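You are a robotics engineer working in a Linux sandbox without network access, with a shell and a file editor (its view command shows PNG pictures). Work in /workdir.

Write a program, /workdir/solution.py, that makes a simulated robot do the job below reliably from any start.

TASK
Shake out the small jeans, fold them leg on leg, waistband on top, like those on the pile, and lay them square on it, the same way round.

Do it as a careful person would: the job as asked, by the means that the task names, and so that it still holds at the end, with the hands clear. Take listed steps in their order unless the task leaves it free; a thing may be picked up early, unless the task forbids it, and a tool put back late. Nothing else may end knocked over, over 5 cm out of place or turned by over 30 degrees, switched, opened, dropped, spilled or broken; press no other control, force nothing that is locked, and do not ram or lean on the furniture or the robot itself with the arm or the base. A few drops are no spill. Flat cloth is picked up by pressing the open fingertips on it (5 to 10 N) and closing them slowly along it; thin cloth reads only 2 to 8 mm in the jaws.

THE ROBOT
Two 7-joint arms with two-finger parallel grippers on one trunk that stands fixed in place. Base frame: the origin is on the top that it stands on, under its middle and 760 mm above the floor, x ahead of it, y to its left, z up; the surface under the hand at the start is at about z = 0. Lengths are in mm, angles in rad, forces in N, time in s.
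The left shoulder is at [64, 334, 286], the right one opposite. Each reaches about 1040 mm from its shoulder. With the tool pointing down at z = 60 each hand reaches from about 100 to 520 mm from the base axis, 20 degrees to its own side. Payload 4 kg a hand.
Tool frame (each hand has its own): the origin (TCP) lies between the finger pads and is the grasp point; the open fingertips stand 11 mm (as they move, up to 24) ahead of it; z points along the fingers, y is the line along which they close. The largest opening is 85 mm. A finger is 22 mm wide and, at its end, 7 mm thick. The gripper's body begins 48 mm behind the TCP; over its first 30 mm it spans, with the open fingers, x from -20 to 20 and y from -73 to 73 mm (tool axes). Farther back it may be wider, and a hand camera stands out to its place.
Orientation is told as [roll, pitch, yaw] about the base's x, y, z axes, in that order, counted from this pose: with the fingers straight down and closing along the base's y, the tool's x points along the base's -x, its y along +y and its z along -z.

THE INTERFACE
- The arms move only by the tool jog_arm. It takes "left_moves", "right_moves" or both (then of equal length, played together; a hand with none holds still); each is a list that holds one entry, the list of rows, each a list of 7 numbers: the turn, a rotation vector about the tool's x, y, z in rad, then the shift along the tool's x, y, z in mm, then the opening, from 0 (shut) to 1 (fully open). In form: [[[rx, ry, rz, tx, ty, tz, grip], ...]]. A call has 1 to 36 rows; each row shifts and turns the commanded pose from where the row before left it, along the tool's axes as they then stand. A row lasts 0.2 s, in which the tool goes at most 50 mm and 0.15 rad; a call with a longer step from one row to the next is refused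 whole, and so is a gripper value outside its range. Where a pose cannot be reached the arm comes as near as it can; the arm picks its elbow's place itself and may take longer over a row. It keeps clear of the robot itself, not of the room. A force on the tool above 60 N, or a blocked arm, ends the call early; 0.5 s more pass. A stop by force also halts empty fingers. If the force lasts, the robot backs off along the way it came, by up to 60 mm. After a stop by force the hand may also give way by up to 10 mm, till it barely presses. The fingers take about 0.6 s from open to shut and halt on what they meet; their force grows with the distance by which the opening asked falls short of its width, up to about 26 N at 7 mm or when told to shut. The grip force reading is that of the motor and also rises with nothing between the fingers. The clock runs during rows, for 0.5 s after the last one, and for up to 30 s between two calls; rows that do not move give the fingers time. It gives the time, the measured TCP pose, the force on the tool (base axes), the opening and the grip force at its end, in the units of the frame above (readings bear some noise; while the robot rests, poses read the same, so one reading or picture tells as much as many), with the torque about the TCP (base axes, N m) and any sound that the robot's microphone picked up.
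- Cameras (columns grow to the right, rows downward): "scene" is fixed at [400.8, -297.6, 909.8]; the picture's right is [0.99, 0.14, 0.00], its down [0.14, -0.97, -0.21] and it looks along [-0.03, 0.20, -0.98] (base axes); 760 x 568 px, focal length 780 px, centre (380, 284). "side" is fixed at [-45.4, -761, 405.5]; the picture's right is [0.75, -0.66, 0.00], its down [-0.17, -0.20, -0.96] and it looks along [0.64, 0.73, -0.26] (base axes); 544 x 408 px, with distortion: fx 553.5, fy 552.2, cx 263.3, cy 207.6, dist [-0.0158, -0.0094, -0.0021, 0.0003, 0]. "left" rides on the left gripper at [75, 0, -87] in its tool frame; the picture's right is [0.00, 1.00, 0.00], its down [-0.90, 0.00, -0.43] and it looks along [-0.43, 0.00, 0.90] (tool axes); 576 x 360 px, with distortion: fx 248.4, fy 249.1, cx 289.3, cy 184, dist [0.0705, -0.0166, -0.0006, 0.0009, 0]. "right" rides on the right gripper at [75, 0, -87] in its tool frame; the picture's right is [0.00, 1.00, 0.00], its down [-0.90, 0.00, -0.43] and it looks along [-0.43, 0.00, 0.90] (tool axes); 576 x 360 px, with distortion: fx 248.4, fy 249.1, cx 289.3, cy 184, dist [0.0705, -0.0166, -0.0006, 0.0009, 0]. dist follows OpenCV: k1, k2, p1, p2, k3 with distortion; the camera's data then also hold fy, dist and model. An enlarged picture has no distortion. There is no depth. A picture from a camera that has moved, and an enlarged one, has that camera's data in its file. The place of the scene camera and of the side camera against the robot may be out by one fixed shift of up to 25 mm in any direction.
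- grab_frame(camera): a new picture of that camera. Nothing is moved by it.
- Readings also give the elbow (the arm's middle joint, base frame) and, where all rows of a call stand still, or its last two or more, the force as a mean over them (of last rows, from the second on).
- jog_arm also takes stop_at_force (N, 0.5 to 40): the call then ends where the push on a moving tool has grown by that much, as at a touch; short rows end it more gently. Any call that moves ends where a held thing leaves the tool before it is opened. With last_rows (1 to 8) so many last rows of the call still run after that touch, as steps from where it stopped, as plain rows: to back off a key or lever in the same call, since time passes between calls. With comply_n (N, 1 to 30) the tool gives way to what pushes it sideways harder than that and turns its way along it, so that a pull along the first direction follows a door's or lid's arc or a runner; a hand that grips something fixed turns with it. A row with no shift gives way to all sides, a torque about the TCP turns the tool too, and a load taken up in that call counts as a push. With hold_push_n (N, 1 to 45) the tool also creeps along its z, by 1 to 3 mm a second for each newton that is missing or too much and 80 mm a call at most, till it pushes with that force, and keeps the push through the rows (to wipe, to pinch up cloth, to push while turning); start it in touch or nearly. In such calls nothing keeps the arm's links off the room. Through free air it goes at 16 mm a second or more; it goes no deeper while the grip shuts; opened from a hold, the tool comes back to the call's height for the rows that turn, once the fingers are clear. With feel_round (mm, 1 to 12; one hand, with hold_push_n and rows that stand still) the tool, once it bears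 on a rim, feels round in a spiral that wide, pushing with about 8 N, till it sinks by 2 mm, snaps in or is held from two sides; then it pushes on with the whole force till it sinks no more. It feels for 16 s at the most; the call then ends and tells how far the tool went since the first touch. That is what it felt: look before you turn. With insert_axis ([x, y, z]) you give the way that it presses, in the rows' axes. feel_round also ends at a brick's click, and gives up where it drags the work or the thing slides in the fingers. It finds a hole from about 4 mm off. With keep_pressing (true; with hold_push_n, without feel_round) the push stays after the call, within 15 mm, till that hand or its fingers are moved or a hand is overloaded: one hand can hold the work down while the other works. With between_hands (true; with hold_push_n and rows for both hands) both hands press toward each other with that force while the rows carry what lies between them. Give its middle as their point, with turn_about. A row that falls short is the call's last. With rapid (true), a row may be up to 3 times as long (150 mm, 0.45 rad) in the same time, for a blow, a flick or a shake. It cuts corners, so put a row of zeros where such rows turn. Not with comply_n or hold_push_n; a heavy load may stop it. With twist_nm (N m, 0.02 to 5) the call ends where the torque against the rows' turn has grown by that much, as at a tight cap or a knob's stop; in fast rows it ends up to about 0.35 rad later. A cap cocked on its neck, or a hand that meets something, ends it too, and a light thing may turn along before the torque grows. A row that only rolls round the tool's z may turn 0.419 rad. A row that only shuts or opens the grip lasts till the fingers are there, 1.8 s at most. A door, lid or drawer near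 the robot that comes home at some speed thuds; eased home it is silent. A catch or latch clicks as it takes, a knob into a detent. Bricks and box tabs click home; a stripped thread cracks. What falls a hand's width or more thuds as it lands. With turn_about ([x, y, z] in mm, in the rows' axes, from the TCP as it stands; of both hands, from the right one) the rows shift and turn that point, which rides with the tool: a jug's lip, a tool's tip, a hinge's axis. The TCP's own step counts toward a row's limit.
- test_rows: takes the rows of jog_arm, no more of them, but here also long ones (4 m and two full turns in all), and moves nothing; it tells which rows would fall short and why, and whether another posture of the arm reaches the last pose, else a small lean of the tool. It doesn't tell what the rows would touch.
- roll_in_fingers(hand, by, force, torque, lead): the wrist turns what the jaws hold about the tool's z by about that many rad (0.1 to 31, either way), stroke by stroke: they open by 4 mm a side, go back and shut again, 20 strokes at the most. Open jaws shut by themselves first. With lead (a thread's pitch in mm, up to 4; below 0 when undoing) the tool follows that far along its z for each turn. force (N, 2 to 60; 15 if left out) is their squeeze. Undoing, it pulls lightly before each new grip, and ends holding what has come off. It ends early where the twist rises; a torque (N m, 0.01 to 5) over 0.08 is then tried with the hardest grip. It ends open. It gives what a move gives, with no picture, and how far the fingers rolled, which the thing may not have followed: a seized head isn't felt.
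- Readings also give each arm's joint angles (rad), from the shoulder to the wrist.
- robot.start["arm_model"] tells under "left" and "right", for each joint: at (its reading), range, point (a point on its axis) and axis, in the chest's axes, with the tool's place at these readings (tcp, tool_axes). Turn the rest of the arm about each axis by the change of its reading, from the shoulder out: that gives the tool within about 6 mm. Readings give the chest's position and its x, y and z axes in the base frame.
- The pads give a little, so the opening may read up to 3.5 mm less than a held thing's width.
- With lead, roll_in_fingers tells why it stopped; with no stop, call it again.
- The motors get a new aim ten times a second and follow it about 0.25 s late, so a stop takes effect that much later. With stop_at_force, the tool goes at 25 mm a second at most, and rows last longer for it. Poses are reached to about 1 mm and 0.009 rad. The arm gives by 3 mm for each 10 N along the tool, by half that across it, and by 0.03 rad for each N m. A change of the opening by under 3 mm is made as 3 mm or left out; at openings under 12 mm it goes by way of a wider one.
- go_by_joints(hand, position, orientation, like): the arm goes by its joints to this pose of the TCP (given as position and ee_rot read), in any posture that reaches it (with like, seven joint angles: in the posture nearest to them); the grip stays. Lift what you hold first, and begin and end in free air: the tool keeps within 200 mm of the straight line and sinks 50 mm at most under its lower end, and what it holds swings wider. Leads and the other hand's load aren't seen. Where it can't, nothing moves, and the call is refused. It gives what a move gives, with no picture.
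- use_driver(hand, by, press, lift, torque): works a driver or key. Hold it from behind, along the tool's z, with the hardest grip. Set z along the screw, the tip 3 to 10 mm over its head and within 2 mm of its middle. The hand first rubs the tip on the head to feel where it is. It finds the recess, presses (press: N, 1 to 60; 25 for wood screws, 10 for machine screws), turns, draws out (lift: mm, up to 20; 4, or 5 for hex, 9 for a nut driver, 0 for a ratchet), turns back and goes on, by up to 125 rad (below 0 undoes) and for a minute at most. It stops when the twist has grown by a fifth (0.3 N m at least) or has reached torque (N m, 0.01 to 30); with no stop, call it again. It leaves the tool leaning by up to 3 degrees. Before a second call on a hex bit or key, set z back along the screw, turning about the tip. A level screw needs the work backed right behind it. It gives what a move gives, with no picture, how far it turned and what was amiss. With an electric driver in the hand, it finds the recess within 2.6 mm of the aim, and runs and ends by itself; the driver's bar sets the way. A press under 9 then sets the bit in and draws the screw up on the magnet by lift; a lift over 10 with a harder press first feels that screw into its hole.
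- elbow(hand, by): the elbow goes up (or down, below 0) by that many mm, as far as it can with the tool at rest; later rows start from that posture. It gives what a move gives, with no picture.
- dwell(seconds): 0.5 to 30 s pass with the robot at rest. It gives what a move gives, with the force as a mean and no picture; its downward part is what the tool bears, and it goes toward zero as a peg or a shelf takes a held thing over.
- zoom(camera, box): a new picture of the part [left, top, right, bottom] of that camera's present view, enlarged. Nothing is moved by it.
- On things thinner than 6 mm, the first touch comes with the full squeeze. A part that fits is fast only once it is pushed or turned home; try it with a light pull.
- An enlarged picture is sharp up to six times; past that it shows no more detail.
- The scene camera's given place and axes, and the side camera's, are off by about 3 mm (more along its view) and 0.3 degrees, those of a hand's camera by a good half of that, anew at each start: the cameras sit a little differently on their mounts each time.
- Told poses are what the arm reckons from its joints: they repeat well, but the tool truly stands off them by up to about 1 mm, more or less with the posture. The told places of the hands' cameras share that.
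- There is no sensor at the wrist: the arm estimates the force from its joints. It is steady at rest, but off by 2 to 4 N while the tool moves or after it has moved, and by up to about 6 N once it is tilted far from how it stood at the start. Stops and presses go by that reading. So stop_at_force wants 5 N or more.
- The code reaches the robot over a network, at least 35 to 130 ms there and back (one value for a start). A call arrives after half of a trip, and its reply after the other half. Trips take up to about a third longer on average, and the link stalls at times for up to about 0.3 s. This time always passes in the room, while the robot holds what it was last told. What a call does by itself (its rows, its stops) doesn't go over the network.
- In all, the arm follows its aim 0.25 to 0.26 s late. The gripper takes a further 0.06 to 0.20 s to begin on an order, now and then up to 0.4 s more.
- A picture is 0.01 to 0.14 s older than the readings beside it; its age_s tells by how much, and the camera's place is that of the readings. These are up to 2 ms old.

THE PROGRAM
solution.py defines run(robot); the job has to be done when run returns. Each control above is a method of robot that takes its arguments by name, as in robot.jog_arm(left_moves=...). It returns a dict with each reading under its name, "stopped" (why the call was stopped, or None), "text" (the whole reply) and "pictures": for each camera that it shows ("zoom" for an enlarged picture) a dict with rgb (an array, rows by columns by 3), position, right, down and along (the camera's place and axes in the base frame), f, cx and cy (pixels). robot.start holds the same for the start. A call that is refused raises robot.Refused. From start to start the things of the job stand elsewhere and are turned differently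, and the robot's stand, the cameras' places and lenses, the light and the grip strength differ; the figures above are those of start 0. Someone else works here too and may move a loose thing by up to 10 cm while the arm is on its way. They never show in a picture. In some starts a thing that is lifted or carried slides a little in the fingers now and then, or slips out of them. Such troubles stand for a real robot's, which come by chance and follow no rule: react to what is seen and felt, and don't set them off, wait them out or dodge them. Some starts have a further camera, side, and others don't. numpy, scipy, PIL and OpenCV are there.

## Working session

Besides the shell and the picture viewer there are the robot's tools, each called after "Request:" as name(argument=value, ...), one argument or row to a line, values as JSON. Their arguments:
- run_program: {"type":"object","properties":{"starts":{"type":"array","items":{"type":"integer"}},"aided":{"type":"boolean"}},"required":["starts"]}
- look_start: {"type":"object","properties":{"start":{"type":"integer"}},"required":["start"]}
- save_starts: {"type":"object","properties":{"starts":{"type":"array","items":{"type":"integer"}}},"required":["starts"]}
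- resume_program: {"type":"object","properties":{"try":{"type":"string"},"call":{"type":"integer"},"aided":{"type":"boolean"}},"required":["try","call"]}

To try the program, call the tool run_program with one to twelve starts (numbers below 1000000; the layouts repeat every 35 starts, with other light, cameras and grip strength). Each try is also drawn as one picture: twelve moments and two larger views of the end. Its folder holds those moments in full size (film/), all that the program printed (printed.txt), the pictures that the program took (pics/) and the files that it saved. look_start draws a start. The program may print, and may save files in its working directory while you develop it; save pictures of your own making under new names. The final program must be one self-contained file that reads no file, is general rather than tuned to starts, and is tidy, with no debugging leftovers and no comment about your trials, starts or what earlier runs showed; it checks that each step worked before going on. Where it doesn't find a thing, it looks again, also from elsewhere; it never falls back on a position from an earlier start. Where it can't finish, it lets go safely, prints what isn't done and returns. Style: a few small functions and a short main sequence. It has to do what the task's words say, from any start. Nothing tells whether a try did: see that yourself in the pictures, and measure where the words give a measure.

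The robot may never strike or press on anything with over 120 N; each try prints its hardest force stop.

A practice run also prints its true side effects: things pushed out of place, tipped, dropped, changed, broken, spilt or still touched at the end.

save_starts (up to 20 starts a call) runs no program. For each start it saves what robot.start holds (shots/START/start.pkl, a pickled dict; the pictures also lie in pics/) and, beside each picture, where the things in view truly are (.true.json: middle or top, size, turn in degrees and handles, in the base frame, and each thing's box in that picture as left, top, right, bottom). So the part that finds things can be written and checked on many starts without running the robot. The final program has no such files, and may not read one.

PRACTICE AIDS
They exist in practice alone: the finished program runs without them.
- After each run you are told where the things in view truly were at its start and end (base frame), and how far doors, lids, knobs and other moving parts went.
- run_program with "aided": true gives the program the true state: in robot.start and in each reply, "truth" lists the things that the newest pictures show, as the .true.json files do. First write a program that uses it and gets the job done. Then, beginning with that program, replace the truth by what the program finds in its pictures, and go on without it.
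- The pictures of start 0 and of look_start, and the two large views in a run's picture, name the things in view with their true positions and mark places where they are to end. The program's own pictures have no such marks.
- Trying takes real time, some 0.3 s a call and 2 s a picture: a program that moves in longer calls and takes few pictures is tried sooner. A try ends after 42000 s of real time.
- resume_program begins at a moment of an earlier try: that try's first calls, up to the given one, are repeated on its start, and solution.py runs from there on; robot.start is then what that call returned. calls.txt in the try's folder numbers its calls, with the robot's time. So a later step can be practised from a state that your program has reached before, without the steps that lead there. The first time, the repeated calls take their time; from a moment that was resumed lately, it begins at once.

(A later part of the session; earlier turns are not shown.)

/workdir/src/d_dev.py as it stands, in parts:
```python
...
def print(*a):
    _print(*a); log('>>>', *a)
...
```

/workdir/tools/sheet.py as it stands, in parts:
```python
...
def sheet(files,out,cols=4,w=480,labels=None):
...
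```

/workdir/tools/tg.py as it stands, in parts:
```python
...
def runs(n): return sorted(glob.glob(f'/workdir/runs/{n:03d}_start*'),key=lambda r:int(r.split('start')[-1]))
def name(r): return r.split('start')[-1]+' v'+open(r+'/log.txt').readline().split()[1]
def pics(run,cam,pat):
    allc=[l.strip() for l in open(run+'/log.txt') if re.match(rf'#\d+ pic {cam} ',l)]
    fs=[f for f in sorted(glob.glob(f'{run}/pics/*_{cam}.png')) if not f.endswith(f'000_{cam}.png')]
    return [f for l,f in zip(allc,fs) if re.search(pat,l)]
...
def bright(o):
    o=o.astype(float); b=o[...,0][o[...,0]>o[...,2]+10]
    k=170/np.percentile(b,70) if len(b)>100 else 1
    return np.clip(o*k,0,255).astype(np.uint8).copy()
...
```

View /workdir/viz/a.png

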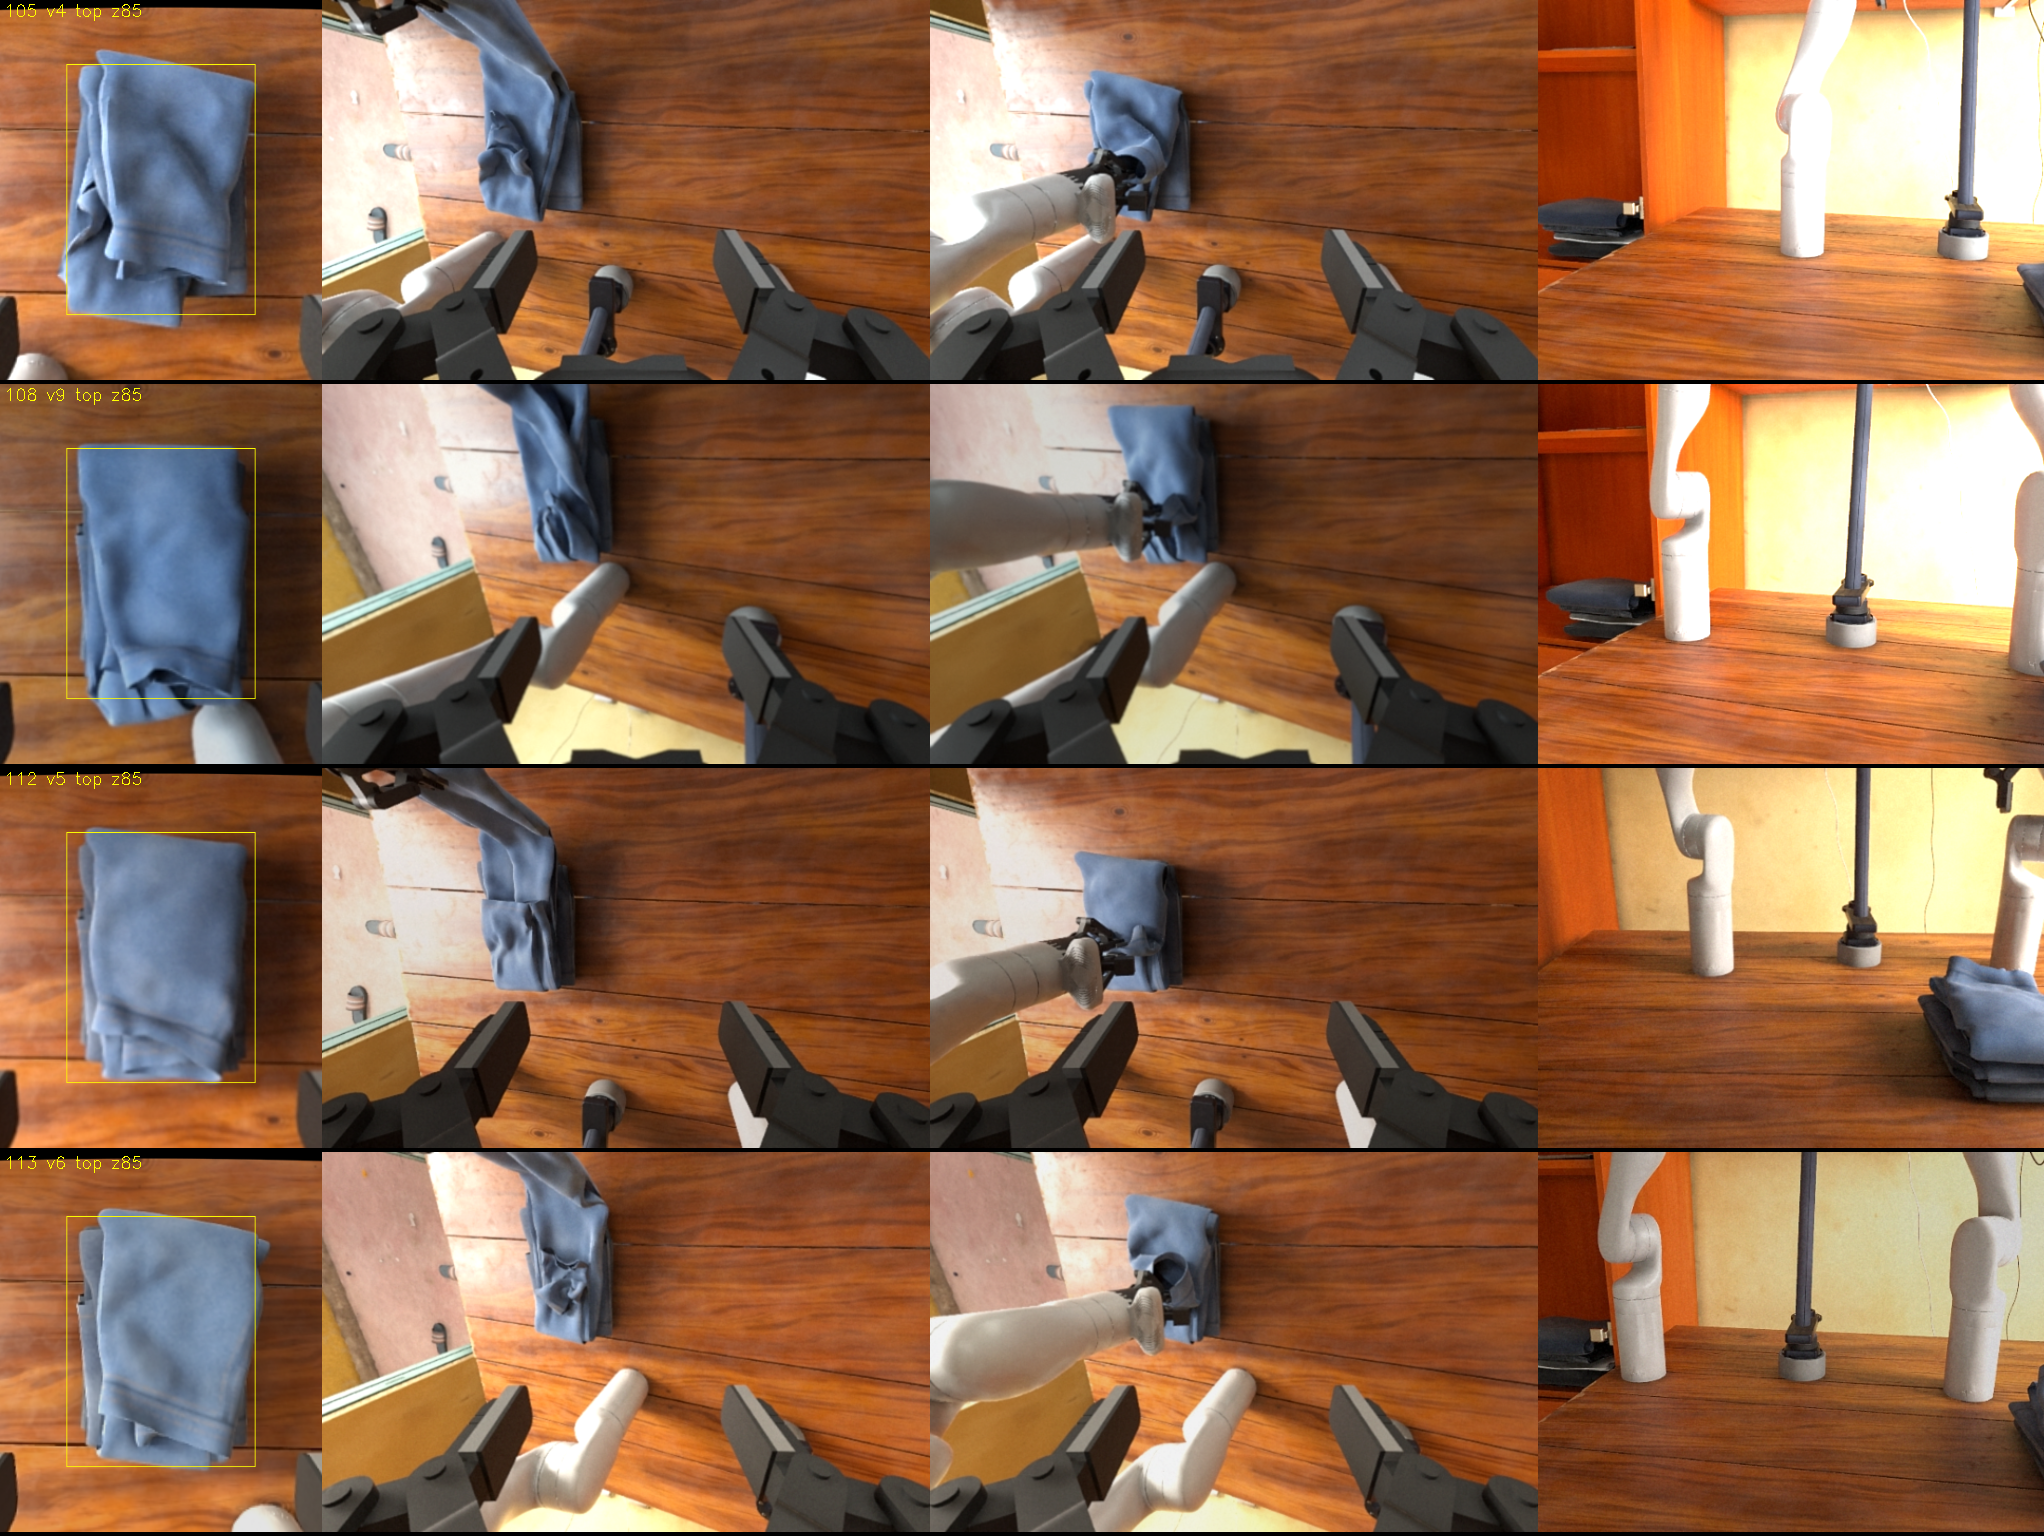

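View /workdir/viz/b.png

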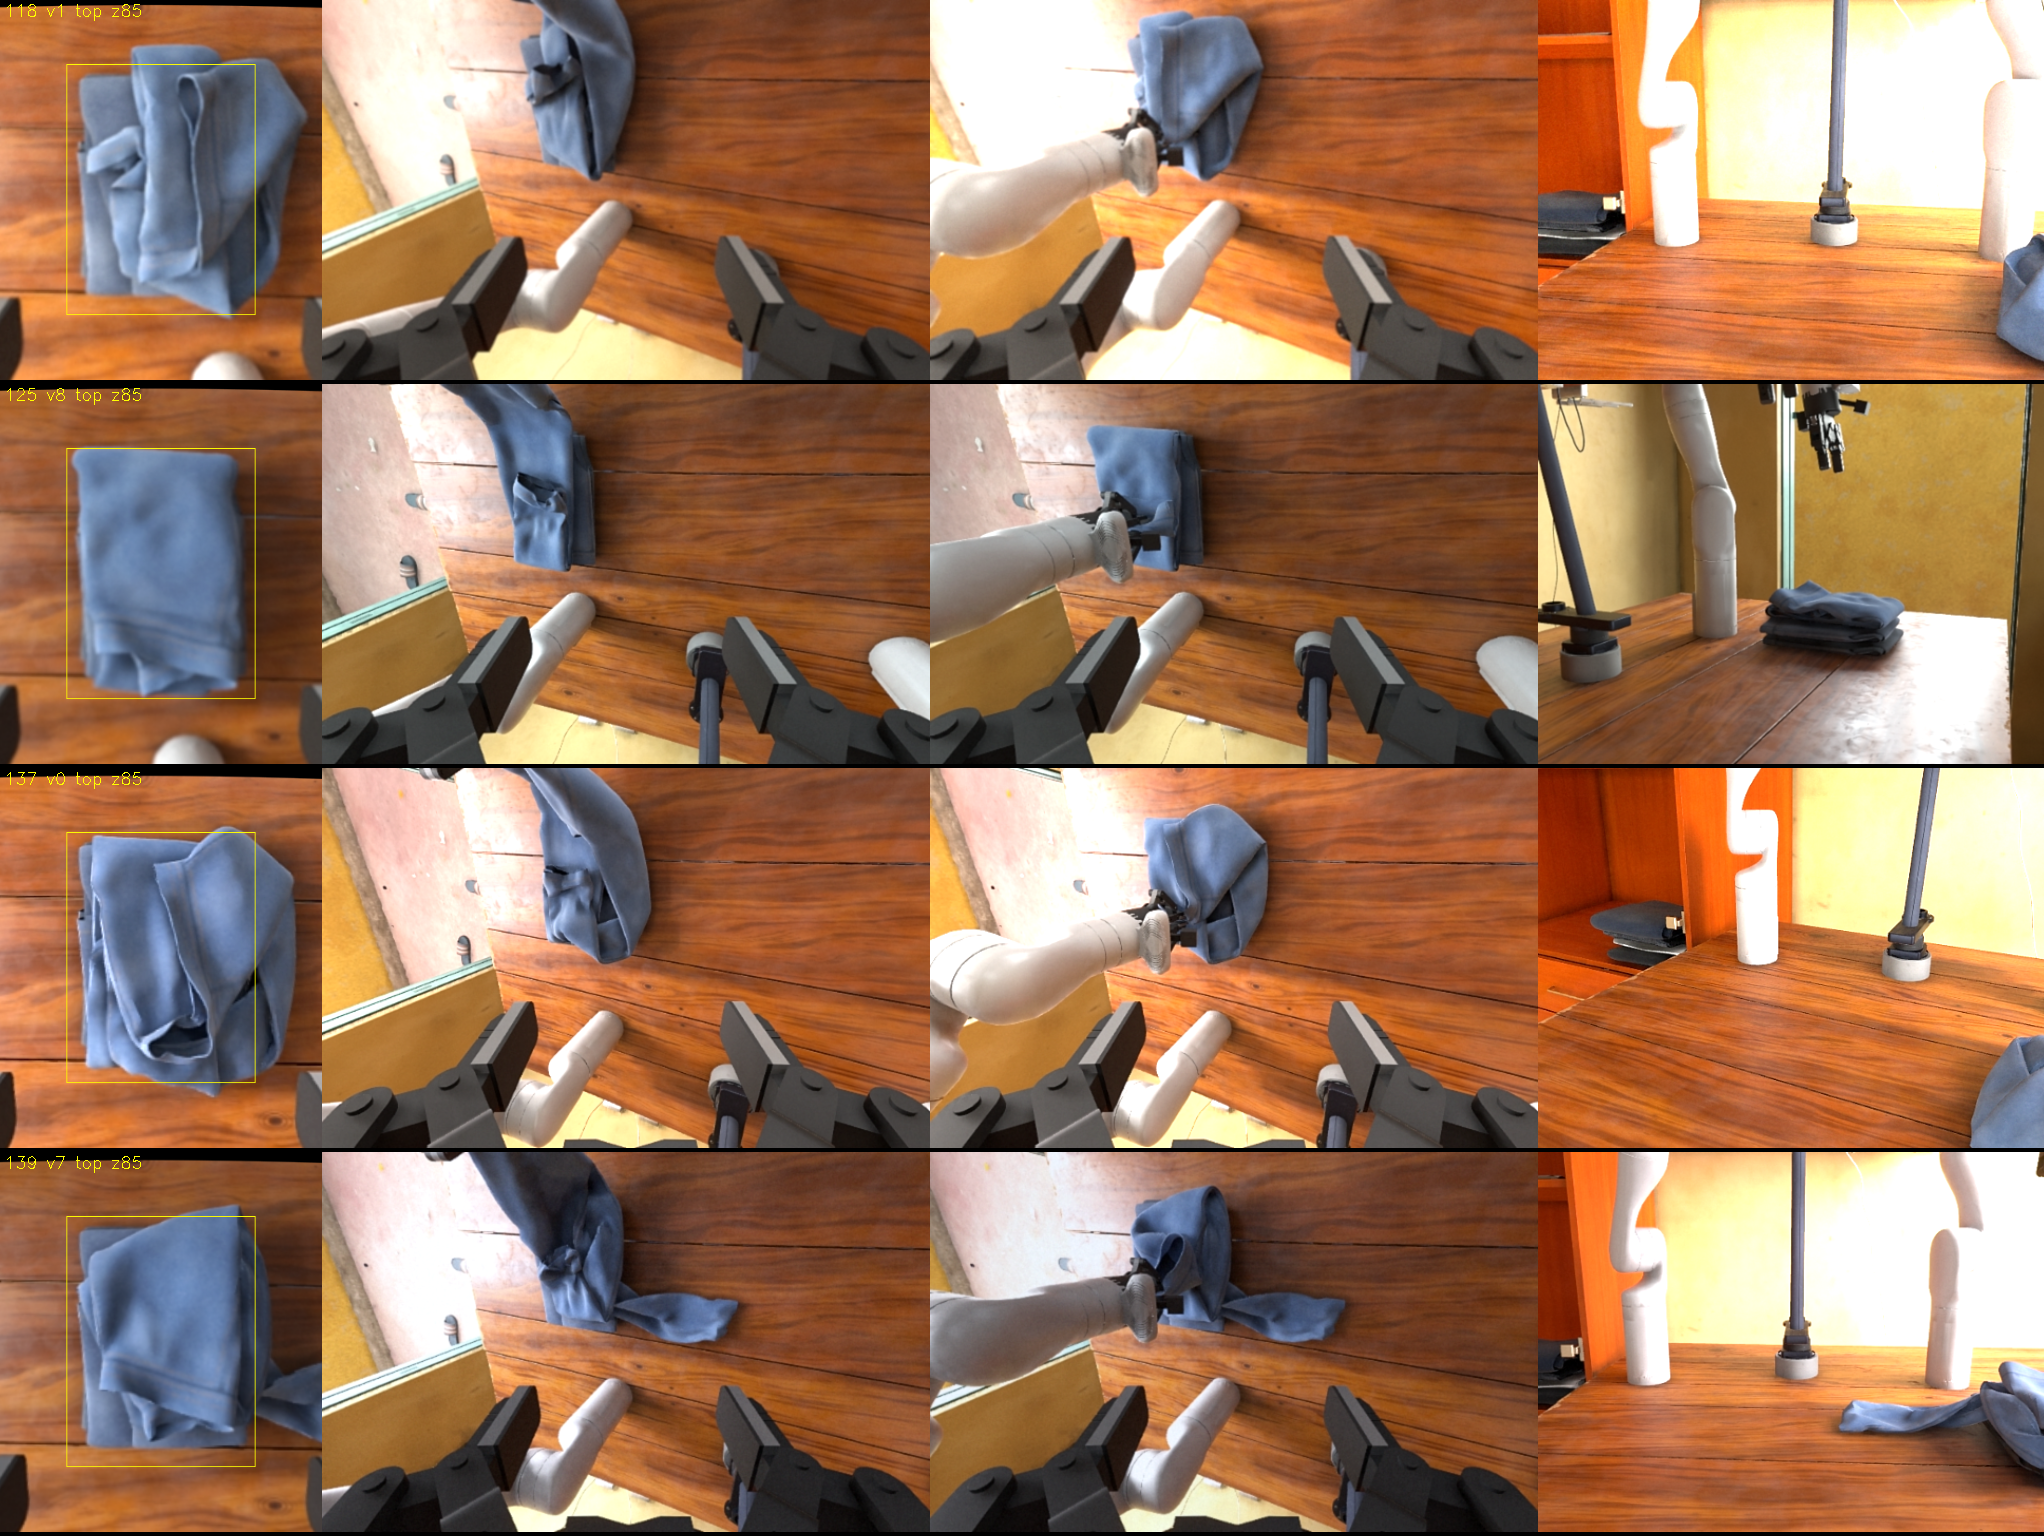

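```bash
cd /workdir; f(){ sed -E 's/ (E|q|F)\[[^]]*\]//g' | grep -v ' pic ' | grep -v '^    T' | cut -c1-170; }; for n in 105 108 112 113 125 118 137 139 106 130; do echo "=== $n"; cat runs/012_start$n/log.txt | f | grep -E 'find_strip S|lift_strip.pinch s|lift_strip.move|denim_at|sway|>>> P|touch.rest' | sed -n '/find_strip/,$p' | sed -E 's/\[[0-9.]+\/[0-9]+\] //; s/lift_strip.//' | grep -v touch; done
```

```text
=== 105
   = find_strip Strip(waist=([331.03,36.01]),hem=([338.22,-685.91]),slant=(0.09),bulge=(-24.02))
#108 pinch s0 l:[332,-36,12] w7.6 L[0,0] Y1 r:[339,-618,15] w10.8 L[0,0] Y-0 
#109 move s0 l:[333,-186,202] w6.8 L[0,0] Y1 r:[337,-465,207] w10.1 L[0,0] Y0 
   = denim_at np.False_
   = denim_at np.False_
   sway {'left': np.float64(-0.39835225817847497),'right': np.float64(17.262056842564924)} {'left': array([-9.97995481e-11,-9.95007563e-10]),'right': array([-0.00548117,-
=== 108
   = find_strip Strip(waist=([335.80,254.97]),hem=([260.81,-442.30]),slant=(0.06),bulge=(-6.44))
#100 pinch s0 l:[328,185,12] w8.4 L[-9,1] Y-6 r:[267,-373,16] w8.4 L[-33,4] Y-6 
#101 move s0 l:[310,36,203] w7.9 L[-9,1] Y-6 r:[280,-222,209] w7.9 L[-33,3] Y-6 
   = denim_at np.False_
   = denim_at np.False_
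   sway {'left': np.float64(-2.196354332625971),'right': np.float64(5.716567787942173)} {'left': array([0.00843733,0.15477019]),'right': array([0.03550226,0.57690865])}
=== 112
   = find_strip Strip(waist=([348.89,51.11]),hem=([347.34,-682.57]),slant=(0.0),bulge=(-11.44))
#111 pinch s0 l:[350,-29,16] w11.8 L[0,0] Y-0 r:[349,-605,11] w8.4 L[-6,0] Y-0 
#112 move s0 l:[350,-179,206] w11.0 L[0,0] Y-0 r:[348,-454,202] w8.0 L[-6,0] Y0 
   = denim_at np.False_
   = denim_at np.False_
   sway {'left': np.float64(-0.07938965955261487),'right': np.float64(3.428215669795065)} {'left': array([ 0.00297562,-0.00701039]),'right': array([-0.00305847, 0.1029981
=== 113
   = find_strip Strip(waist=([345.05,345.10]),hem=([292.98,-371.58]),slant=(0.0),bulge=(-23.70))
#112 pinch s0 l:[341,271,13] w7.9 L[-9,1] Y-4 r:[295,-299,15] w7.9 L[-39,3] Y-4 
#113 move s0 l:[327,120,204] w7.6 L[-9,1] Y-4 r:[301,-149,206] w7.6 L[-39,3] Y-4 
   = denim_at np.False_
   = denim_at np.False_
   sway {'left': np.float64(-2.6062399522156943),'right': np.float64(0.1843888529010096)} {'left': array([-0.00279229, 0.15898795]),'right': array([-0.00119836, 0.6820014
=== 125
   = find_strip Strip(waist=([367.45,228.41]),hem=([288.29,-494.92]),slant=(0.0),bulge=(-15.94))
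#101 pinch s0 l:[361,158,13] w10.6 L[-2,0] Y-6 r:[296,-425,16] w8.4 L[-27,3] Y-6 
#102 move s0 l:[344,9,203] w10.3 L[-3,0] Y-6 r:[308,-275,207] w8.0 L[-27,3] Y-6 
   = denim_at np.True_
   = denim_at np.False_
#105 move s0 l:[360,158,23] w10.3 L[-3,0] Y-6 r:[292,-424,25] w8.0 L[-27,3] Y-6 
>>> Pinching again: the fingers have not caught all layers
   = find_strip Strip(waist=([370.16,230.33]),hem=([285.65,-497.11]),slant=(0.0),bulge=(-16.40))
#118 pinch s0 l:[361,153,14] w8.0 L[-3,0] Y-7 r:[294,-420,16] w9.1 L[-27,3] Y-7 
#119 move s0 l:[343,3,202] w7.6 L[-3,0] Y-7 r:[306,-269,207] w8.4 L[-27,3] Y-7 
   = denim_at np.True_
   = denim_at np.False_
#122 move s0 l:[361,152,20] w7.6 L[-3,0] Y-6 r:[291,-420,23] w8.7 L[-27,3] Y-7 
>>> Pinching again: the fingers have not caught all layers
   = find_strip Strip(waist=([372.07,227.88]),hem=([283.42,-488.43]),slant=(0.0),bulge=(-14.32))
#135 pinch s0 l:[362,142,17] w8.4 L[-3,0] Y-7 r:[294,-404,19] w9.5 L[-27,4] Y-7 
#136 move s0 l:[342,-8,203] w8.4 L[-3,0] Y-7 r:[307,-253,206] w9.1 L[-27,3] Y-7 
   = denim_at np.False_
   = denim_at np.False_
   sway {'left': np.float64(-0.6035285948547296),'right': np.float64(2.8968842869861264)} {'left': array([-0.00551672, 0.05394943]),'right': array([0.00304953,0.4730146 ]
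=== 118
   = find_strip Strip(waist=([323.67,290.34]),hem=([258.89,-433.56]),slant=(0.0),bulge=(-16.38))
#101 pinch s0 l:[317,220,13] w5.2 L[-9,1] Y-5 r:[262,-363,14] w6.4 L[-36,3] Y-5 
#102 move s0 l:[303,70,203] w5.2 L[-9,1] Y-5 r:[271,-212,207] w5.6 L[-36,3] Y-5 
   = denim_at np.False_
   = denim_at np.False_
   sway {'left': np.float64(-2.1611168639548155),'right': np.float64(0.5850838173977985)} {'left': array([-0.00210949, 0.15399844]),'right': array([0.00297961,0.62799569]
=== 137
   = find_strip Strip(waist=([334.50,244.76]),hem=([293.60,-486.12]),slant=(0.04),bulge=(-20.57))
#99 pinch s0 l:[331,175,13] w12.0 L[-6,0] Y-3 r:[297,-416,17] w8.0 L[-36,2] Y-3 
#100 move s0 l:[322,24,206] w10.8 L[-6,0] Y-3 r:[300,-265,208] w7.6 L[-36,2] Y-3 
   = denim_at np.False_
   = denim_at np.False_
   sway {'left': np.float64(-1.4192867607960173),'right': np.float64(-0.6159078732086934)} {'left': array([0.00540093,0.09787143]),'right': array([0.02955181,0.62531939])
=== 139
   = find_strip Strip(waist=([325.14,279.48]),hem=([280.73,-460.27]),slant=(0.0),bulge=(-8.55))
#101 pinch s0 l:[321,209,13] w6.5 L[-8,0] Y-3 r:[281,-389,13] w6.5 L[-39,2] Y-3 
#102 move s0 l:[311,60,204] w5.0 L[-9,0] Y-3 r:[284,-240,206] w6.1 L[-39,2] Y-3 
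   = denim_at np.False_
   = denim_at np.False_
#105 move s0 l:[320,209,22] w5.0 L[-9,0] Y-3 r:[277,-389,23] w6.1 L[-39,2] Y-3 
>>> Pinching again: the fingers have not caught all layers
   = find_strip Strip(waist=([328.99,291.22]),hem=([279.79,-458.22]),slant=(0.0),bulge=(-11.57))
#118 pinch s0 l:[324,209,15] w4.7 L[-9,1] Y-4 r:[283,-376,16] w4.7 L[-39,2] Y-4 
#119 move s0 l:[315,60,206] w4.7 L[-9,1] Y-4 r:[287,-226,207] w4.7 L[-39,3] Y-4 
   = denim_at np.False_
   = denim_at np.False_
#122 move s0 l:[322,210,22] w4.7 L[-9,1] Y-4 r:[278,-375,24] w4.7 L[-39,3] Y-4 
>>> Pinching again: the fingers have not caught all layers
   = find_strip Strip(waist=([327.51,287.22]),hem=([271.80,-445.94]),slant=(0.0),bulge=(-8.03))
#135 pinch s0 l:[321,199,17] w8.3 L[-9,0] Y-4 r:[277,-357,17] w6.5 L[-39,3] Y-5 
#136 move s0 l:[308,48,203] w6.5 L[-9,0] Y-4 r:[280,-206,207] w4.7 L[-39,3] Y-5 
   = denim_at np.False_
   = denim_at np.False_
   sway {'left': np.float64(-2.2860855703769016),'right': np.float64(-2.105541746831895)} {'left': array([-0.00537005, 0.15498697]),'right': array([0.00402417,0.67899055]
=== 106
   = find_strip Strip(waist=([336.28,289.43]),hem=([293.20,-420.53]),slant=(0.0),bulge=(-20.14))
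#143 pinch s0 l:[332,220,12] w8.4 L[-9,1] Y-3 r:[296,-351,16] w13.3 L[-39,2] Y-4 
#144 move s0 l:[321,69,204] w4.1 L[-9,0] Y-3 r:[298,-199,209] w12.8 L[-39,2] Y-4 
   = denim_at np.False_
   = denim_at np.False_
#147 move s0 l:[331,220,22] w4.1 L[-9,0] Y-3 r:[291,-350,26] w12.8 L[-39,2] Y-4 
>>> Pinching again: the fingers have not caught all layers
   = find_strip Strip(waist=([334.00,294.88]),hem=([286.46,-431.33]),slant=(0.0),bulge=(-11.47))
#160 pinch s0 l:[330,211,15] w8.4 L[-9,1] Y-4 r:[290,-346,17] w10.7 L[-39,2] Y-4 
#161 move s0 l:[318,61,205] w4.1 L[-9,1] Y-4 r:[294,-196,208] w10.4 L[-39,2] Y-4 
   = denim_at np.False_
   = denim_at np.False_
#164 move s0 l:[330,211,22] w4.3 L[-9,1] Y-4 r:[286,-346,27] w10.4 L[-39,2] Y-4 
>>> Pinching again: the fingers have not caught all layers
   = find_strip Strip(waist=([338.19,288.95]),hem=([282.46,-431.27]),slant=(0.0),bulge=(-13.43))
#177 pinch s0 l:[334,198,17] w5.2 L[-9,1] Y-4 r:[290,-340,19] w9.9 L[-39,3] Y-5 
#178 move s0 l:[320,47,204] w4.3 L[-9,1] Y-4 r:[292,-190,208] w9.6 L[-39,3] Y-5 
   = denim_at np.False_
   = denim_at np.False_
#181 move s0 l:[332,198,21] w4.3 L[-9,1] Y-4 r:[284,-339,25] w9.6 L[-39,3] Y-5 
>>> Pinching again: the fingers have not caught all layers
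=== 130
   = find_strip Strip(waist=([360.38,100.05]),hem=([324.80,-588.08]),slant=(0.0),bulge=(-24.16))
#107 pinch s0 l:[357,22,15] w9.2 L[0,0] Y-3 r:[330,-510,16] w7.7 L[-18,1] Y-3 
#108 move s0 l:[346,-128,207] w8.8 L[0,0] Y-3 r:[336,-359,208] w6.4 L[-18,1] Y-3 
   = denim_at np.False_
   = denim_at np.True_
#111 move s0 l:[358,22,25] w8.8 L[0,0] Y-3 r:[327,-510,24] w6.4 L[-18,1] Y-3 
>>> Pinching again: the fingers have not caught all layers
   = find_strip Strip(waist=([350.04,99.17]),hem=([326.15,-571.93]),slant=(0.0),bulge=(-11.37))
#124 pinch s0 l:[348,11,17] w11.2 L[0,0] Y-2 r:[330,-486,18] w8.4 L[-18,1] Y-2 
#125 move s0 l:[342,-139,208] w10.8 L[0,0] Y-2 r:[333,-335,207] w7.7 L[-18,1] Y-2 
   = denim_at np.False_
   = denim_at np.True_
#128 move s0 l:[348,10,23] w10.8 L[0,0] Y-2 r:[328,-486,25] w7.9 L[-18,1] Y-2 
>>> Pinching again: the fingers have not caught all layers
   = find_strip Strip(waist=([351.16,99.40]),hem=([324.82,-564.08]),slant=(0.0),bulge=(-9.66))
#141 pinch s0 l:[349,5,17] w10.8 L[0,0] Y-2 r:[333,-469,22] w7.9 L[-18,1] Y-2 
#142 move s0 l:[342,-147,203] w10.8 L[0,0] Y-2 r:[333,-319,208] w7.9 L[-18,1] Y-2 
   = denim_at np.False_
   = denim_at np.True_
#145 move s0 l:[350,4,21] w10.8 L[0,0] Y-2 r:[329,-468,26] w7.9 L[-18,1] Y-2 
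>>> Pinching again: the fingers have not caught all layers
```

```bash
cd /workdir; cat > /tmp/s6.py <<'E'
import sys; sys.path.insert(0,'/workdir/tools')
from tg import *
N=int(sys.argv[1]); ims=[];lab=[]
for r in runs(N):
    for k,(a,b) in enumerate(zip(pics(r,'left',' lift_strip$'),pics(r,'right',' lift_strip$'))):
        ims+=[bright(cv2.imread(a)),bright(cv2.imread(b))]; lab+=[name(r)+f' L{k}',f'R{k}']
print(len(ims)); sheet(ims,'/workdir/viz/a.png',6,330,lab)
E
python3 /tmp/s6.py 12
```

```text
36
```

View /workdir/viz/a.png

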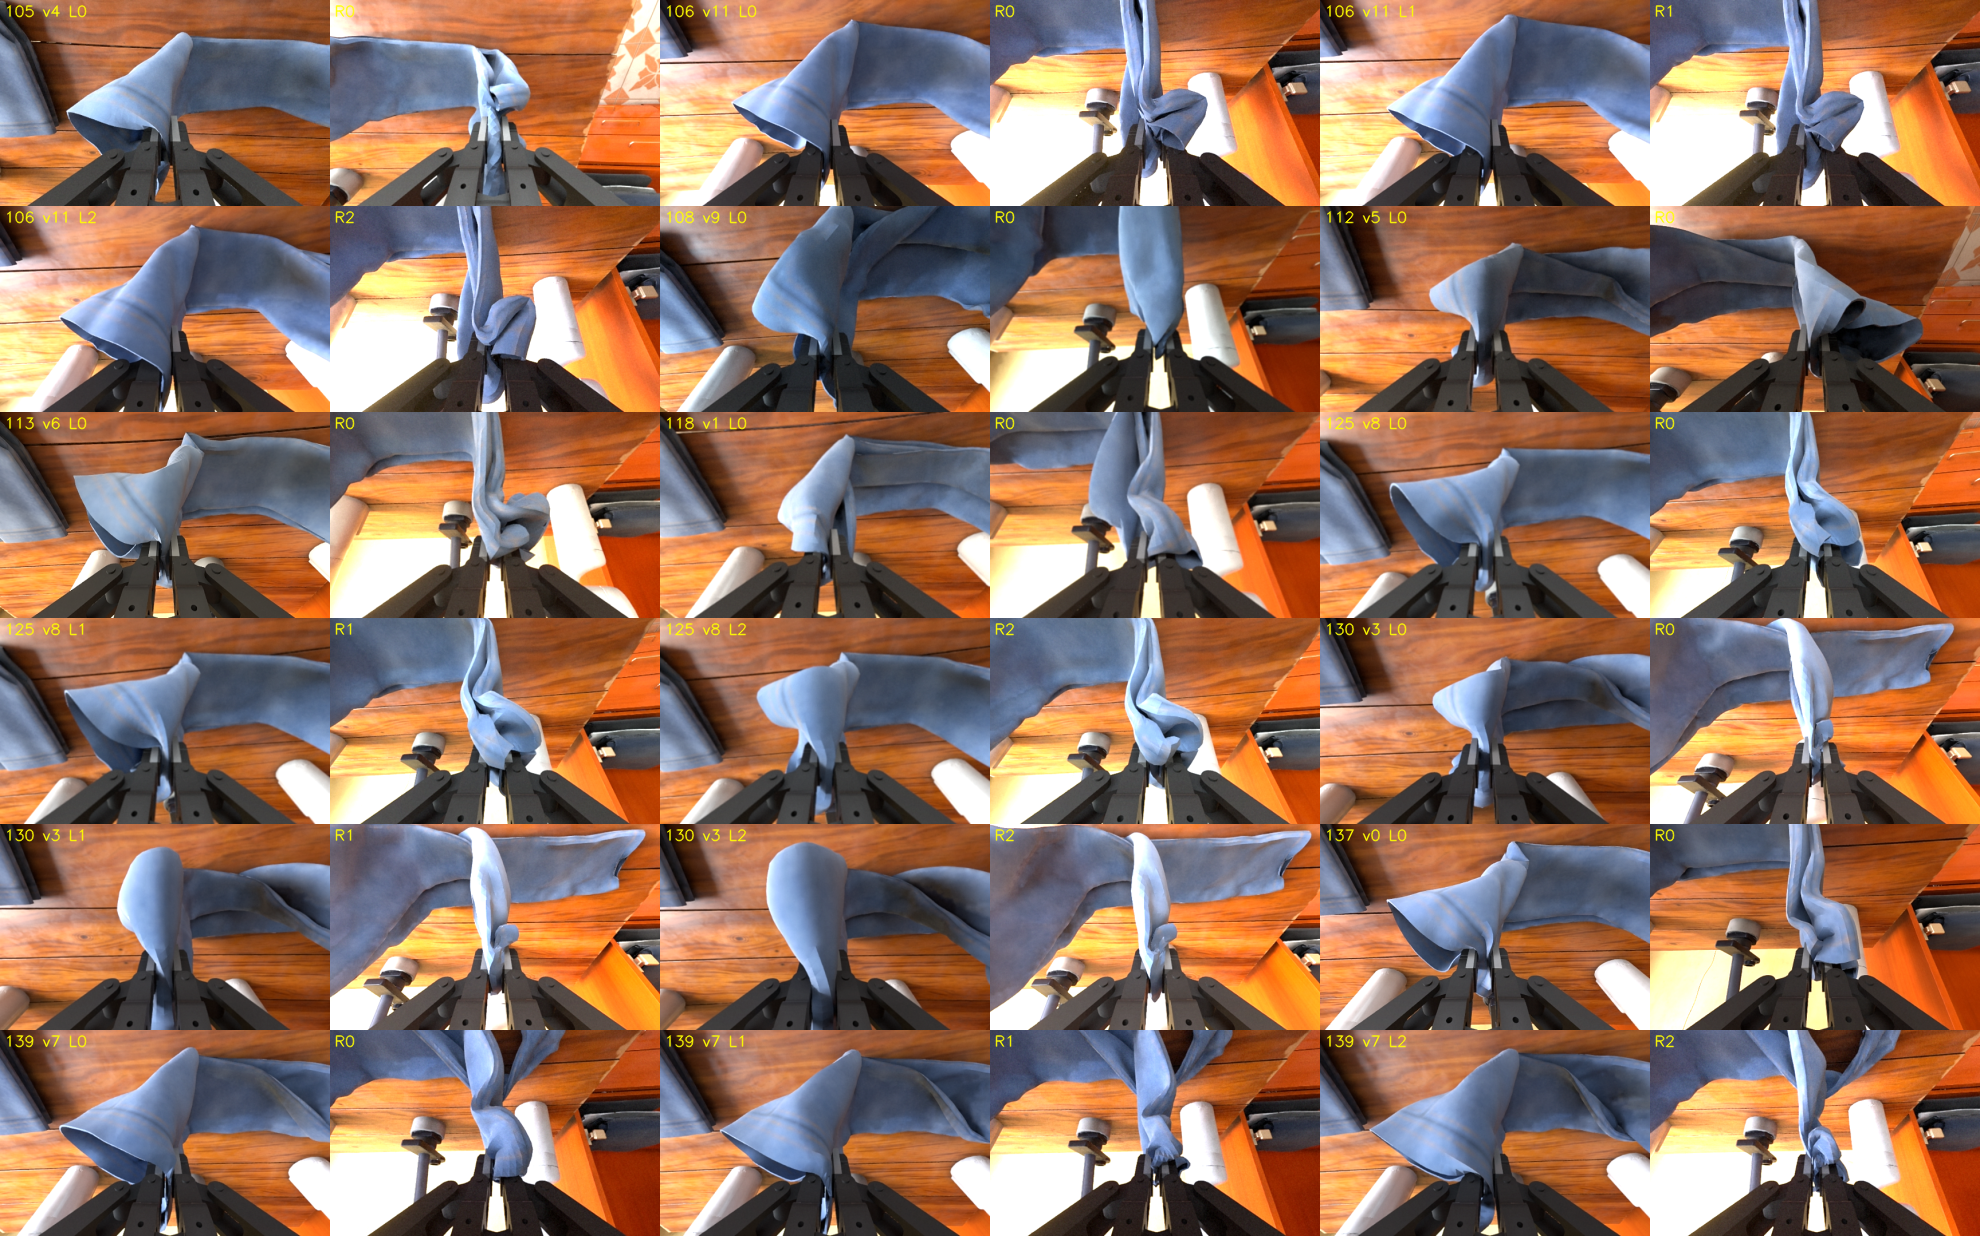

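```bash
cd /workdir; cat > /tmp/s6.py <<'E'
import sys; sys.path.insert(0,'/workdir/tools')
from tg import *
N=int(sys.argv[1]); ims=[];lab=[]
for r in runs(N):
    for k,(a,b) in enumerate(zip(pics(r,'left',' U$'),pics(r,'right',' U$'))):
        ims+=[bright(cv2.imread(a)),bright(cv2.imread(b))]; lab+=[name(r)+f' L{k}',f'R{k}']
print(len(ims)); sheet(ims,'/workdir/viz/a.png',4,490,lab)
E
python3 /tmp/s6.py 12;  f(){ sed -E 's/ (E|q|F)\[[^]]*\]//g' | grep -v ' pic ' | grep -v '^    T' | cut -c1-190; }; for n in 137 118 125 105; do echo "=== $n"; cat runs/012_start$n/log.txt | f | grep ' stack' | sed -E 's/\[[0-9.]+\/[0-9]+\] //' | head -11; done; grep -n "GRIP\|one_sided" tools/old/c10.py | head -20; for r in runs/010_*; do echo "$(head -1 $r/log.txt | cut -c1-200)"; grep -E '>>>' $r/log.txt | cut -c1-90; done
```

```text
16
=== 137
#103 stack.move s1 l:[556,356,340] w6.1 L[-2,4] Y-92 r:[318,366,329] w7.2 L[-15,35] Y-93 
#104 stack s0 l:[557,360,341] w6.1 L[-2,4] Y-92 r:[317,368,325] w7.2 L[-15,35] Y-92 
#108 stack.move s0 l:[621,355,228] w6.1 L[-2,3] Y-92 r:[318,367,226] w7.2 L[-15,35] Y-92 
#109 stack.move s0 l:[621,355,229] w6.1 L[-2,4] Y-92 r:[431,374,80] w7.2 L[-15,35] Y-92 
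#112 stack.stroke_out s0 l:[621,355,229] w6.1 L[-2,4] Y-92 r:[431,373,81] w14.4 L[-15,35] Y-92 
#113 stack.stroke_out.move s0 l:[621,355,229] w6.1 L[-2,4] Y-92 r:[493,375,86] w40.5 L[-11,39] Y-92 
#114 stack.stroke_out.lift_clear.move s3 l:[621,355,229] w6.1 L[-2,3] Y-92 r:[492,382,192] w85.1 L[-8,52] Y-92 
#115 stack.move s0 l:[621,355,229] w6.1 L[-2,4] Y-92 r:[427,77,448] w85.1 L[4,24] Y-0 
#117 stack.move s0 l:[376,351,92] w6.1 L[-2,4] Y-92 r:[427,77,448] w85.1 L[4,24] Y-0 
#121 stack.stroke_out s0 l:[376,350,93] w14.4 L[-2,4] Y-92 r:[427,77,448] w85.1 L[4,24] Y-0 
#122 stack.stroke_out.move s0 l:[301,351,91] w45.2 L[-2,4] Y-92 r:[427,77,448] w85.1 L[4,24] Y-0 
=== 118
#105 stack.move s0 l:[462,400,342] w5.2 L[-4,6] Y-90 r:[222,400,322] w5.2 L[-19,37] Y-90 
#106 stack s0 l:[460,402,341] w5.2 L[-4,6] Y-90 r:[223,400,322] w5.2 L[-19,37] Y-90 
#110 stack.move s0 l:[525,402,229] w5.2 L[-4,6] Y-90 r:[222,400,220] w5.2 L[-19,37] Y-90 
#111 stack.move s0 l:[525,402,229] w5.2 L[-4,6] Y-90 r:[328,401,81] w5.6 L[-19,37] Y-90 
#114 stack.stroke_out s0 l:[525,402,229] w5.2 L[-4,6] Y-90 r:[329,401,80] w12.4 L[-19,37] Y-90 
#115 stack.stroke_out.move s0 l:[525,402,229] w5.2 L[-4,6] Y-90 r:[390,402,86] w40.4 L[-19,37] Y-90 
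#116 stack.stroke_out.lift_clear.move s2 l:[525,402,229] w5.2 L[-4,6] Y-90 r:[387,409,190] w85.2 L[-18,45] Y-90 
#117 stack.move s0 l:[525,402,229] w5.2 L[-4,6] Y-90 r:[332,125,449] w85.2 L[0,21] Y0 
#119 stack.move s0 l:[279,401,103] w5.2 L[-4,6] Y-90 r:[332,126,449] w85.2 L[0,21] Y0 
#123 stack.stroke_out s0 l:[279,401,102] w14.0 L[-4,6] Y-90 r:[332,126,449] w85.2 L[0,21] Y0 
#124 stack.stroke_out.move s1 l:[203,401,102] w45.2 L[-15,2] Y-90 r:[332,126,449] w85.2 L[0,21] Y0 
=== 125
#139 stack.move s0 l:[457,351,325] w8.0 L[-1,2] Y-90 r:[226,351,300] w8.7 L[-17,31] Y-90 
#140 stack s0 l:[456,352,325] w8.0 L[-2,2] Y-90 r:[224,350,302] w8.7 L[-17,31] Y-90 
#144 stack.move s0 l:[523,352,214] w8.0 L[-1,2] Y-90 r:[225,348,198] w8.7 L[-17,31] Y-90 
#145 stack.move s0 l:[523,352,213] w8.0 L[-1,2] Y-90 r:[306,351,81] w8.7 L[-17,31] Y-90 
#148 stack.stroke_out s0 l:[523,352,213] w8.0 L[-2,2] Y-90 r:[306,351,81] w14.4 L[-17,31] Y-90 
#149 stack.stroke_out.move s0 l:[523,352,213] w8.0 L[-1,2] Y-90 r:[368,352,85] w40.3 L[-17,31] Y-90 
#150 stack.stroke_out.lift_clear.move s3 l:[523,352,213] w8.0 L[-2,2] Y-90 r:[366,359,190] w85.1 L[-11,40] Y-90 
#151 stack.move s0 l:[523,352,213] w8.0 L[-1,2] Y-90 r:[329,76,449] w85.1 L[3,16] Y-0 
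#153 stack.move s0 l:[294,352,97] w8.0 L[-1,2] Y-90 r:[329,76,449] w85.1 L[3,15] Y-0 
#157 stack.stroke_out s0 l:[294,352,97] w12.9 L[-1,2] Y-90 r:[329,76,449] w85.1 L[3,15] Y-0 
#158 stack.stroke_out.move s1 l:[225,352,93] w60.4 L[-13,1] Y-90 r:[329,76,449] w85.1 L[3,15] Y-0 
=== 105
#112 stack.move s1 l:[462,167,340] w6.5 L[0,-1] Y-95 r:[222,185,316] w9.7 L[-16,24] Y-96 
#113 stack s0 l:[462,165,341] w6.5 L[0,-1] Y-95 r:[225,169,318] w9.7 L[-15,25] Y-96 
#117 stack.move s0 l:[526,159,230] w6.5 L[0,-1] Y-95 r:[224,170,215] w9.7 L[-15,25] Y-96 
#118 stack.move s0 l:[526,159,230] w6.5 L[0,-1] Y-95 r:[325,202,81] w9.7 L[-16,25] Y-96 
#121 stack.stroke_out s0 l:[526,159,230] w6.5 L[0,-1] Y-95 r:[325,201,81] w13.1 L[-16,25] Y-95 
#122 stack.stroke_out.move s1 l:[526,159,230] w6.5 L[0,-1] Y-95 r:[386,202,87] w40.5 L[-7,26] Y-96 
#123 stack.stroke_out.lift_clear.move s5 l:[526,159,230] w6.5 L[0,-1] Y-95 r:[389,207,189] w85.1 L[12,31] Y-96 
#124 stack.move s0 l:[526,159,230] w6.5 L[0,-1] Y-95 r:[333,-122,450] w85.1 L[11,12] Y-0 
#126 stack.move s0 l:[281,150,101] w6.5 L[0,0] Y-95 r:[333,-122,451] w85.1 L[10,12] Y0 
#130 stack.stroke_out s0 l:[281,150,101] w14.4 L[0,-1] Y-95 r:[333,-122,451] w85.1 L[10,12] Y0 
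#131 stack.stroke_out.move s0 l:[206,150,99] w45.6 L[-1,0] Y-95 r:[333,-122,451] w85.1 L[10,12] Y0 
7:DEEP_GRIP = (64, 42)
20:def pinch(arms, edges, gap, inset, one_sided=False, wishes=None, z=4):
24:    shifts = one_sided * (gap - np.maximum(gaps, 6)) / 2
239:    gap, inset = DEEP_GRIP
263:    held = DEEP_GRIP[1] + DEEP_GRIP[0] / 2
variant 7 {'HEM_SPREAD': 175,'WAIST_EDGE': 70,'DEEP_GRIP': (70,25),'WIPE_HEIGHT': 90}
>>> Starting again: the jeans do not lie flat and open
>>> Starting again: there is no clear way for the arms
>>> Starting again: there is no clear way for the arms
>>> Starting again: there is no clear way for the arms
>>> Starting again: there is no clear way for the arms
>>> Starting again: there is no clear way for the arms
>>> Not done: the jeans are not folded and stacked.
variant 10 {'HEM_SPREAD': 135,'WAIST_EDGE': 70,'DEEP_GRIP': (70,25),'WIPE_HEIGHT': 90}
>>> Starting again: stopped in row 6 (right hand): the arm was blocked (upper arm on somet
>>> Starting again: stopped in row 6 (right hand): the arm was blocked (upper arm on somet
>>> Starting again: stopped in row 6 (right hand): the arm was blocked (upper arm on somet
>>> Starting again: stopped in row 6 (right hand): the arm was blocked (upper arm on somet
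>>> time up
variant 0 {'HEM_SPREAD': 135,'WAIST_EDGE': 25,'DEEP_GRIP': (64,42),'WIPE_HEIGHT': 82}
>>> Starting again: the jeans do not lie flat and open
>>> Starting again: there is no clear way for the arms
>>> Starting again: there is no clear way for the arms
>>> Starting again: there is no clear way for the arms
>>> Starting again: there is no clear way for the arms
>>> Starting again: there is no clear way for the arms
>>> Not done: the jeans are not folded and stacked.
variant 8 {'HEM_SPREAD': 135,'WAIST_EDGE': 25,'DEEP_GRIP': (80,35),'WIPE_HEIGHT': 90}
>>> The jeans lie on the pile and stick out by 43 mm.
variant 5 {'HEM_SPREAD': 175,'WAIST_EDGE': 25,'DEEP_GRIP': (80,35),'WIPE_HEIGHT': 82}
>>> The jeans lie on the pile and stick out by 36 mm.
variant 2 {'HEM_SPREAD': 135,'WAIST_EDGE': 70,'DEEP_GRIP': (80,35),'WIPE_HEIGHT': 82}
>>> Starting again: stopped in row 11 (right hand): the arm was blocked (upper arm on some
>>> Starting again: stopped in row 3 (right hand): the arm was blocked (upper arm on somet
>>> Starting again: stopped in row 2 (right hand): the arm was blocked (upper arm on somet
>>> Starting again: stopped in row 2 (right hand): the arm was blocked (upper arm on somet
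>>> Starting again: stopped in row 2 (right hand): the arm was blocked (upper arm on somet
>>> Starting again: stopped in row 2 (right hand): the arm was blocked (upper arm on somet
>>> Not done: the jeans are not folded and stacked.
variant 6 {'HEM_SPREAD': 135,'WAIST_EDGE': 70,'DEEP_GRIP': (64,42),'WIPE_HEIGHT': 90}
>>> The jeans lie on the pile and stick out by 38 mm.
variant 3 {'HEM_SPREAD': 175,'WAIST_EDGE': 70,'DEEP_GRIP': (64,42),'WIPE_HEIGHT': 82}
>>> Starting again: stopped in row 16 (right hand): the arm was blocked; the commanded pos
>>> Starting again: there is no clear way for the arms
>>> Starting again: there is no clear way for the arms
>>> Starting again: there is no clear way for the arms
>>> Starting again: there is no clear way for the arms
>>> Starting again: there is no clear way for the arms
>>> Not done: the jeans are not folded and stacked.
variant 1 {'HEM_SPREAD': 175,'WAIST_EDGE': 25,'DEEP_GRIP': (70,25),'WIPE_HEIGHT': 82}
>>> The jeans lie on the pile and stick out by 48 mm.
variant 11 {'HEM_SPREAD': 175,'WAIST_EDGE': 70,'DEEP_GRIP': (80,35),'WIPE_HEIGHT': 90}
>>> Starting again: the jeans do not lie flat and open
>>> Starting again: there is no clear way for the arms
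>>> Starting again: there is no clear way for the arms
>>> Starting again: there is no clear way for the arms
>>> Starting again: there is no clear way for the arms
>>> Starting again: there is no clear way for the arms
>>> Not done: the jeans are not folded and stacked.
variant 4 {'HEM_SPREAD': 135,'WAIST_EDGE': 25,'DEEP_GRIP': (70,25),'WIPE_HEIGHT': 82}
>>> The jeans lie on the pile and stick out by 44 mm.
variant 9 {'HEM_SPREAD': 175,'WAIST_EDGE': 25,'DEEP_GRIP': (64,42),'WIPE_HEIGHT': 90}
>>> Starting again: stopped in row 5 (right hand): the arm was blocked (upper arm on somet
>>> Starting again: stopped in row 14 (right hand): the arm was blocked (forearm on someth
>>> Starting again: stopped in row 2 (right hand): the arm was blocked (forearm on somethi
>>> Starting again: stopped in row 2 (right hand): the arm was blocked (forearm on somethi
>>> Starting again: stopped in row 4 (right hand): the arm was blocked (upper arm on somet
>>> Starting again: stopped in row 2 (right hand): the arm was blocked (upper arm on somet
>>> Not done: the jeans are not folded and stacked.
```

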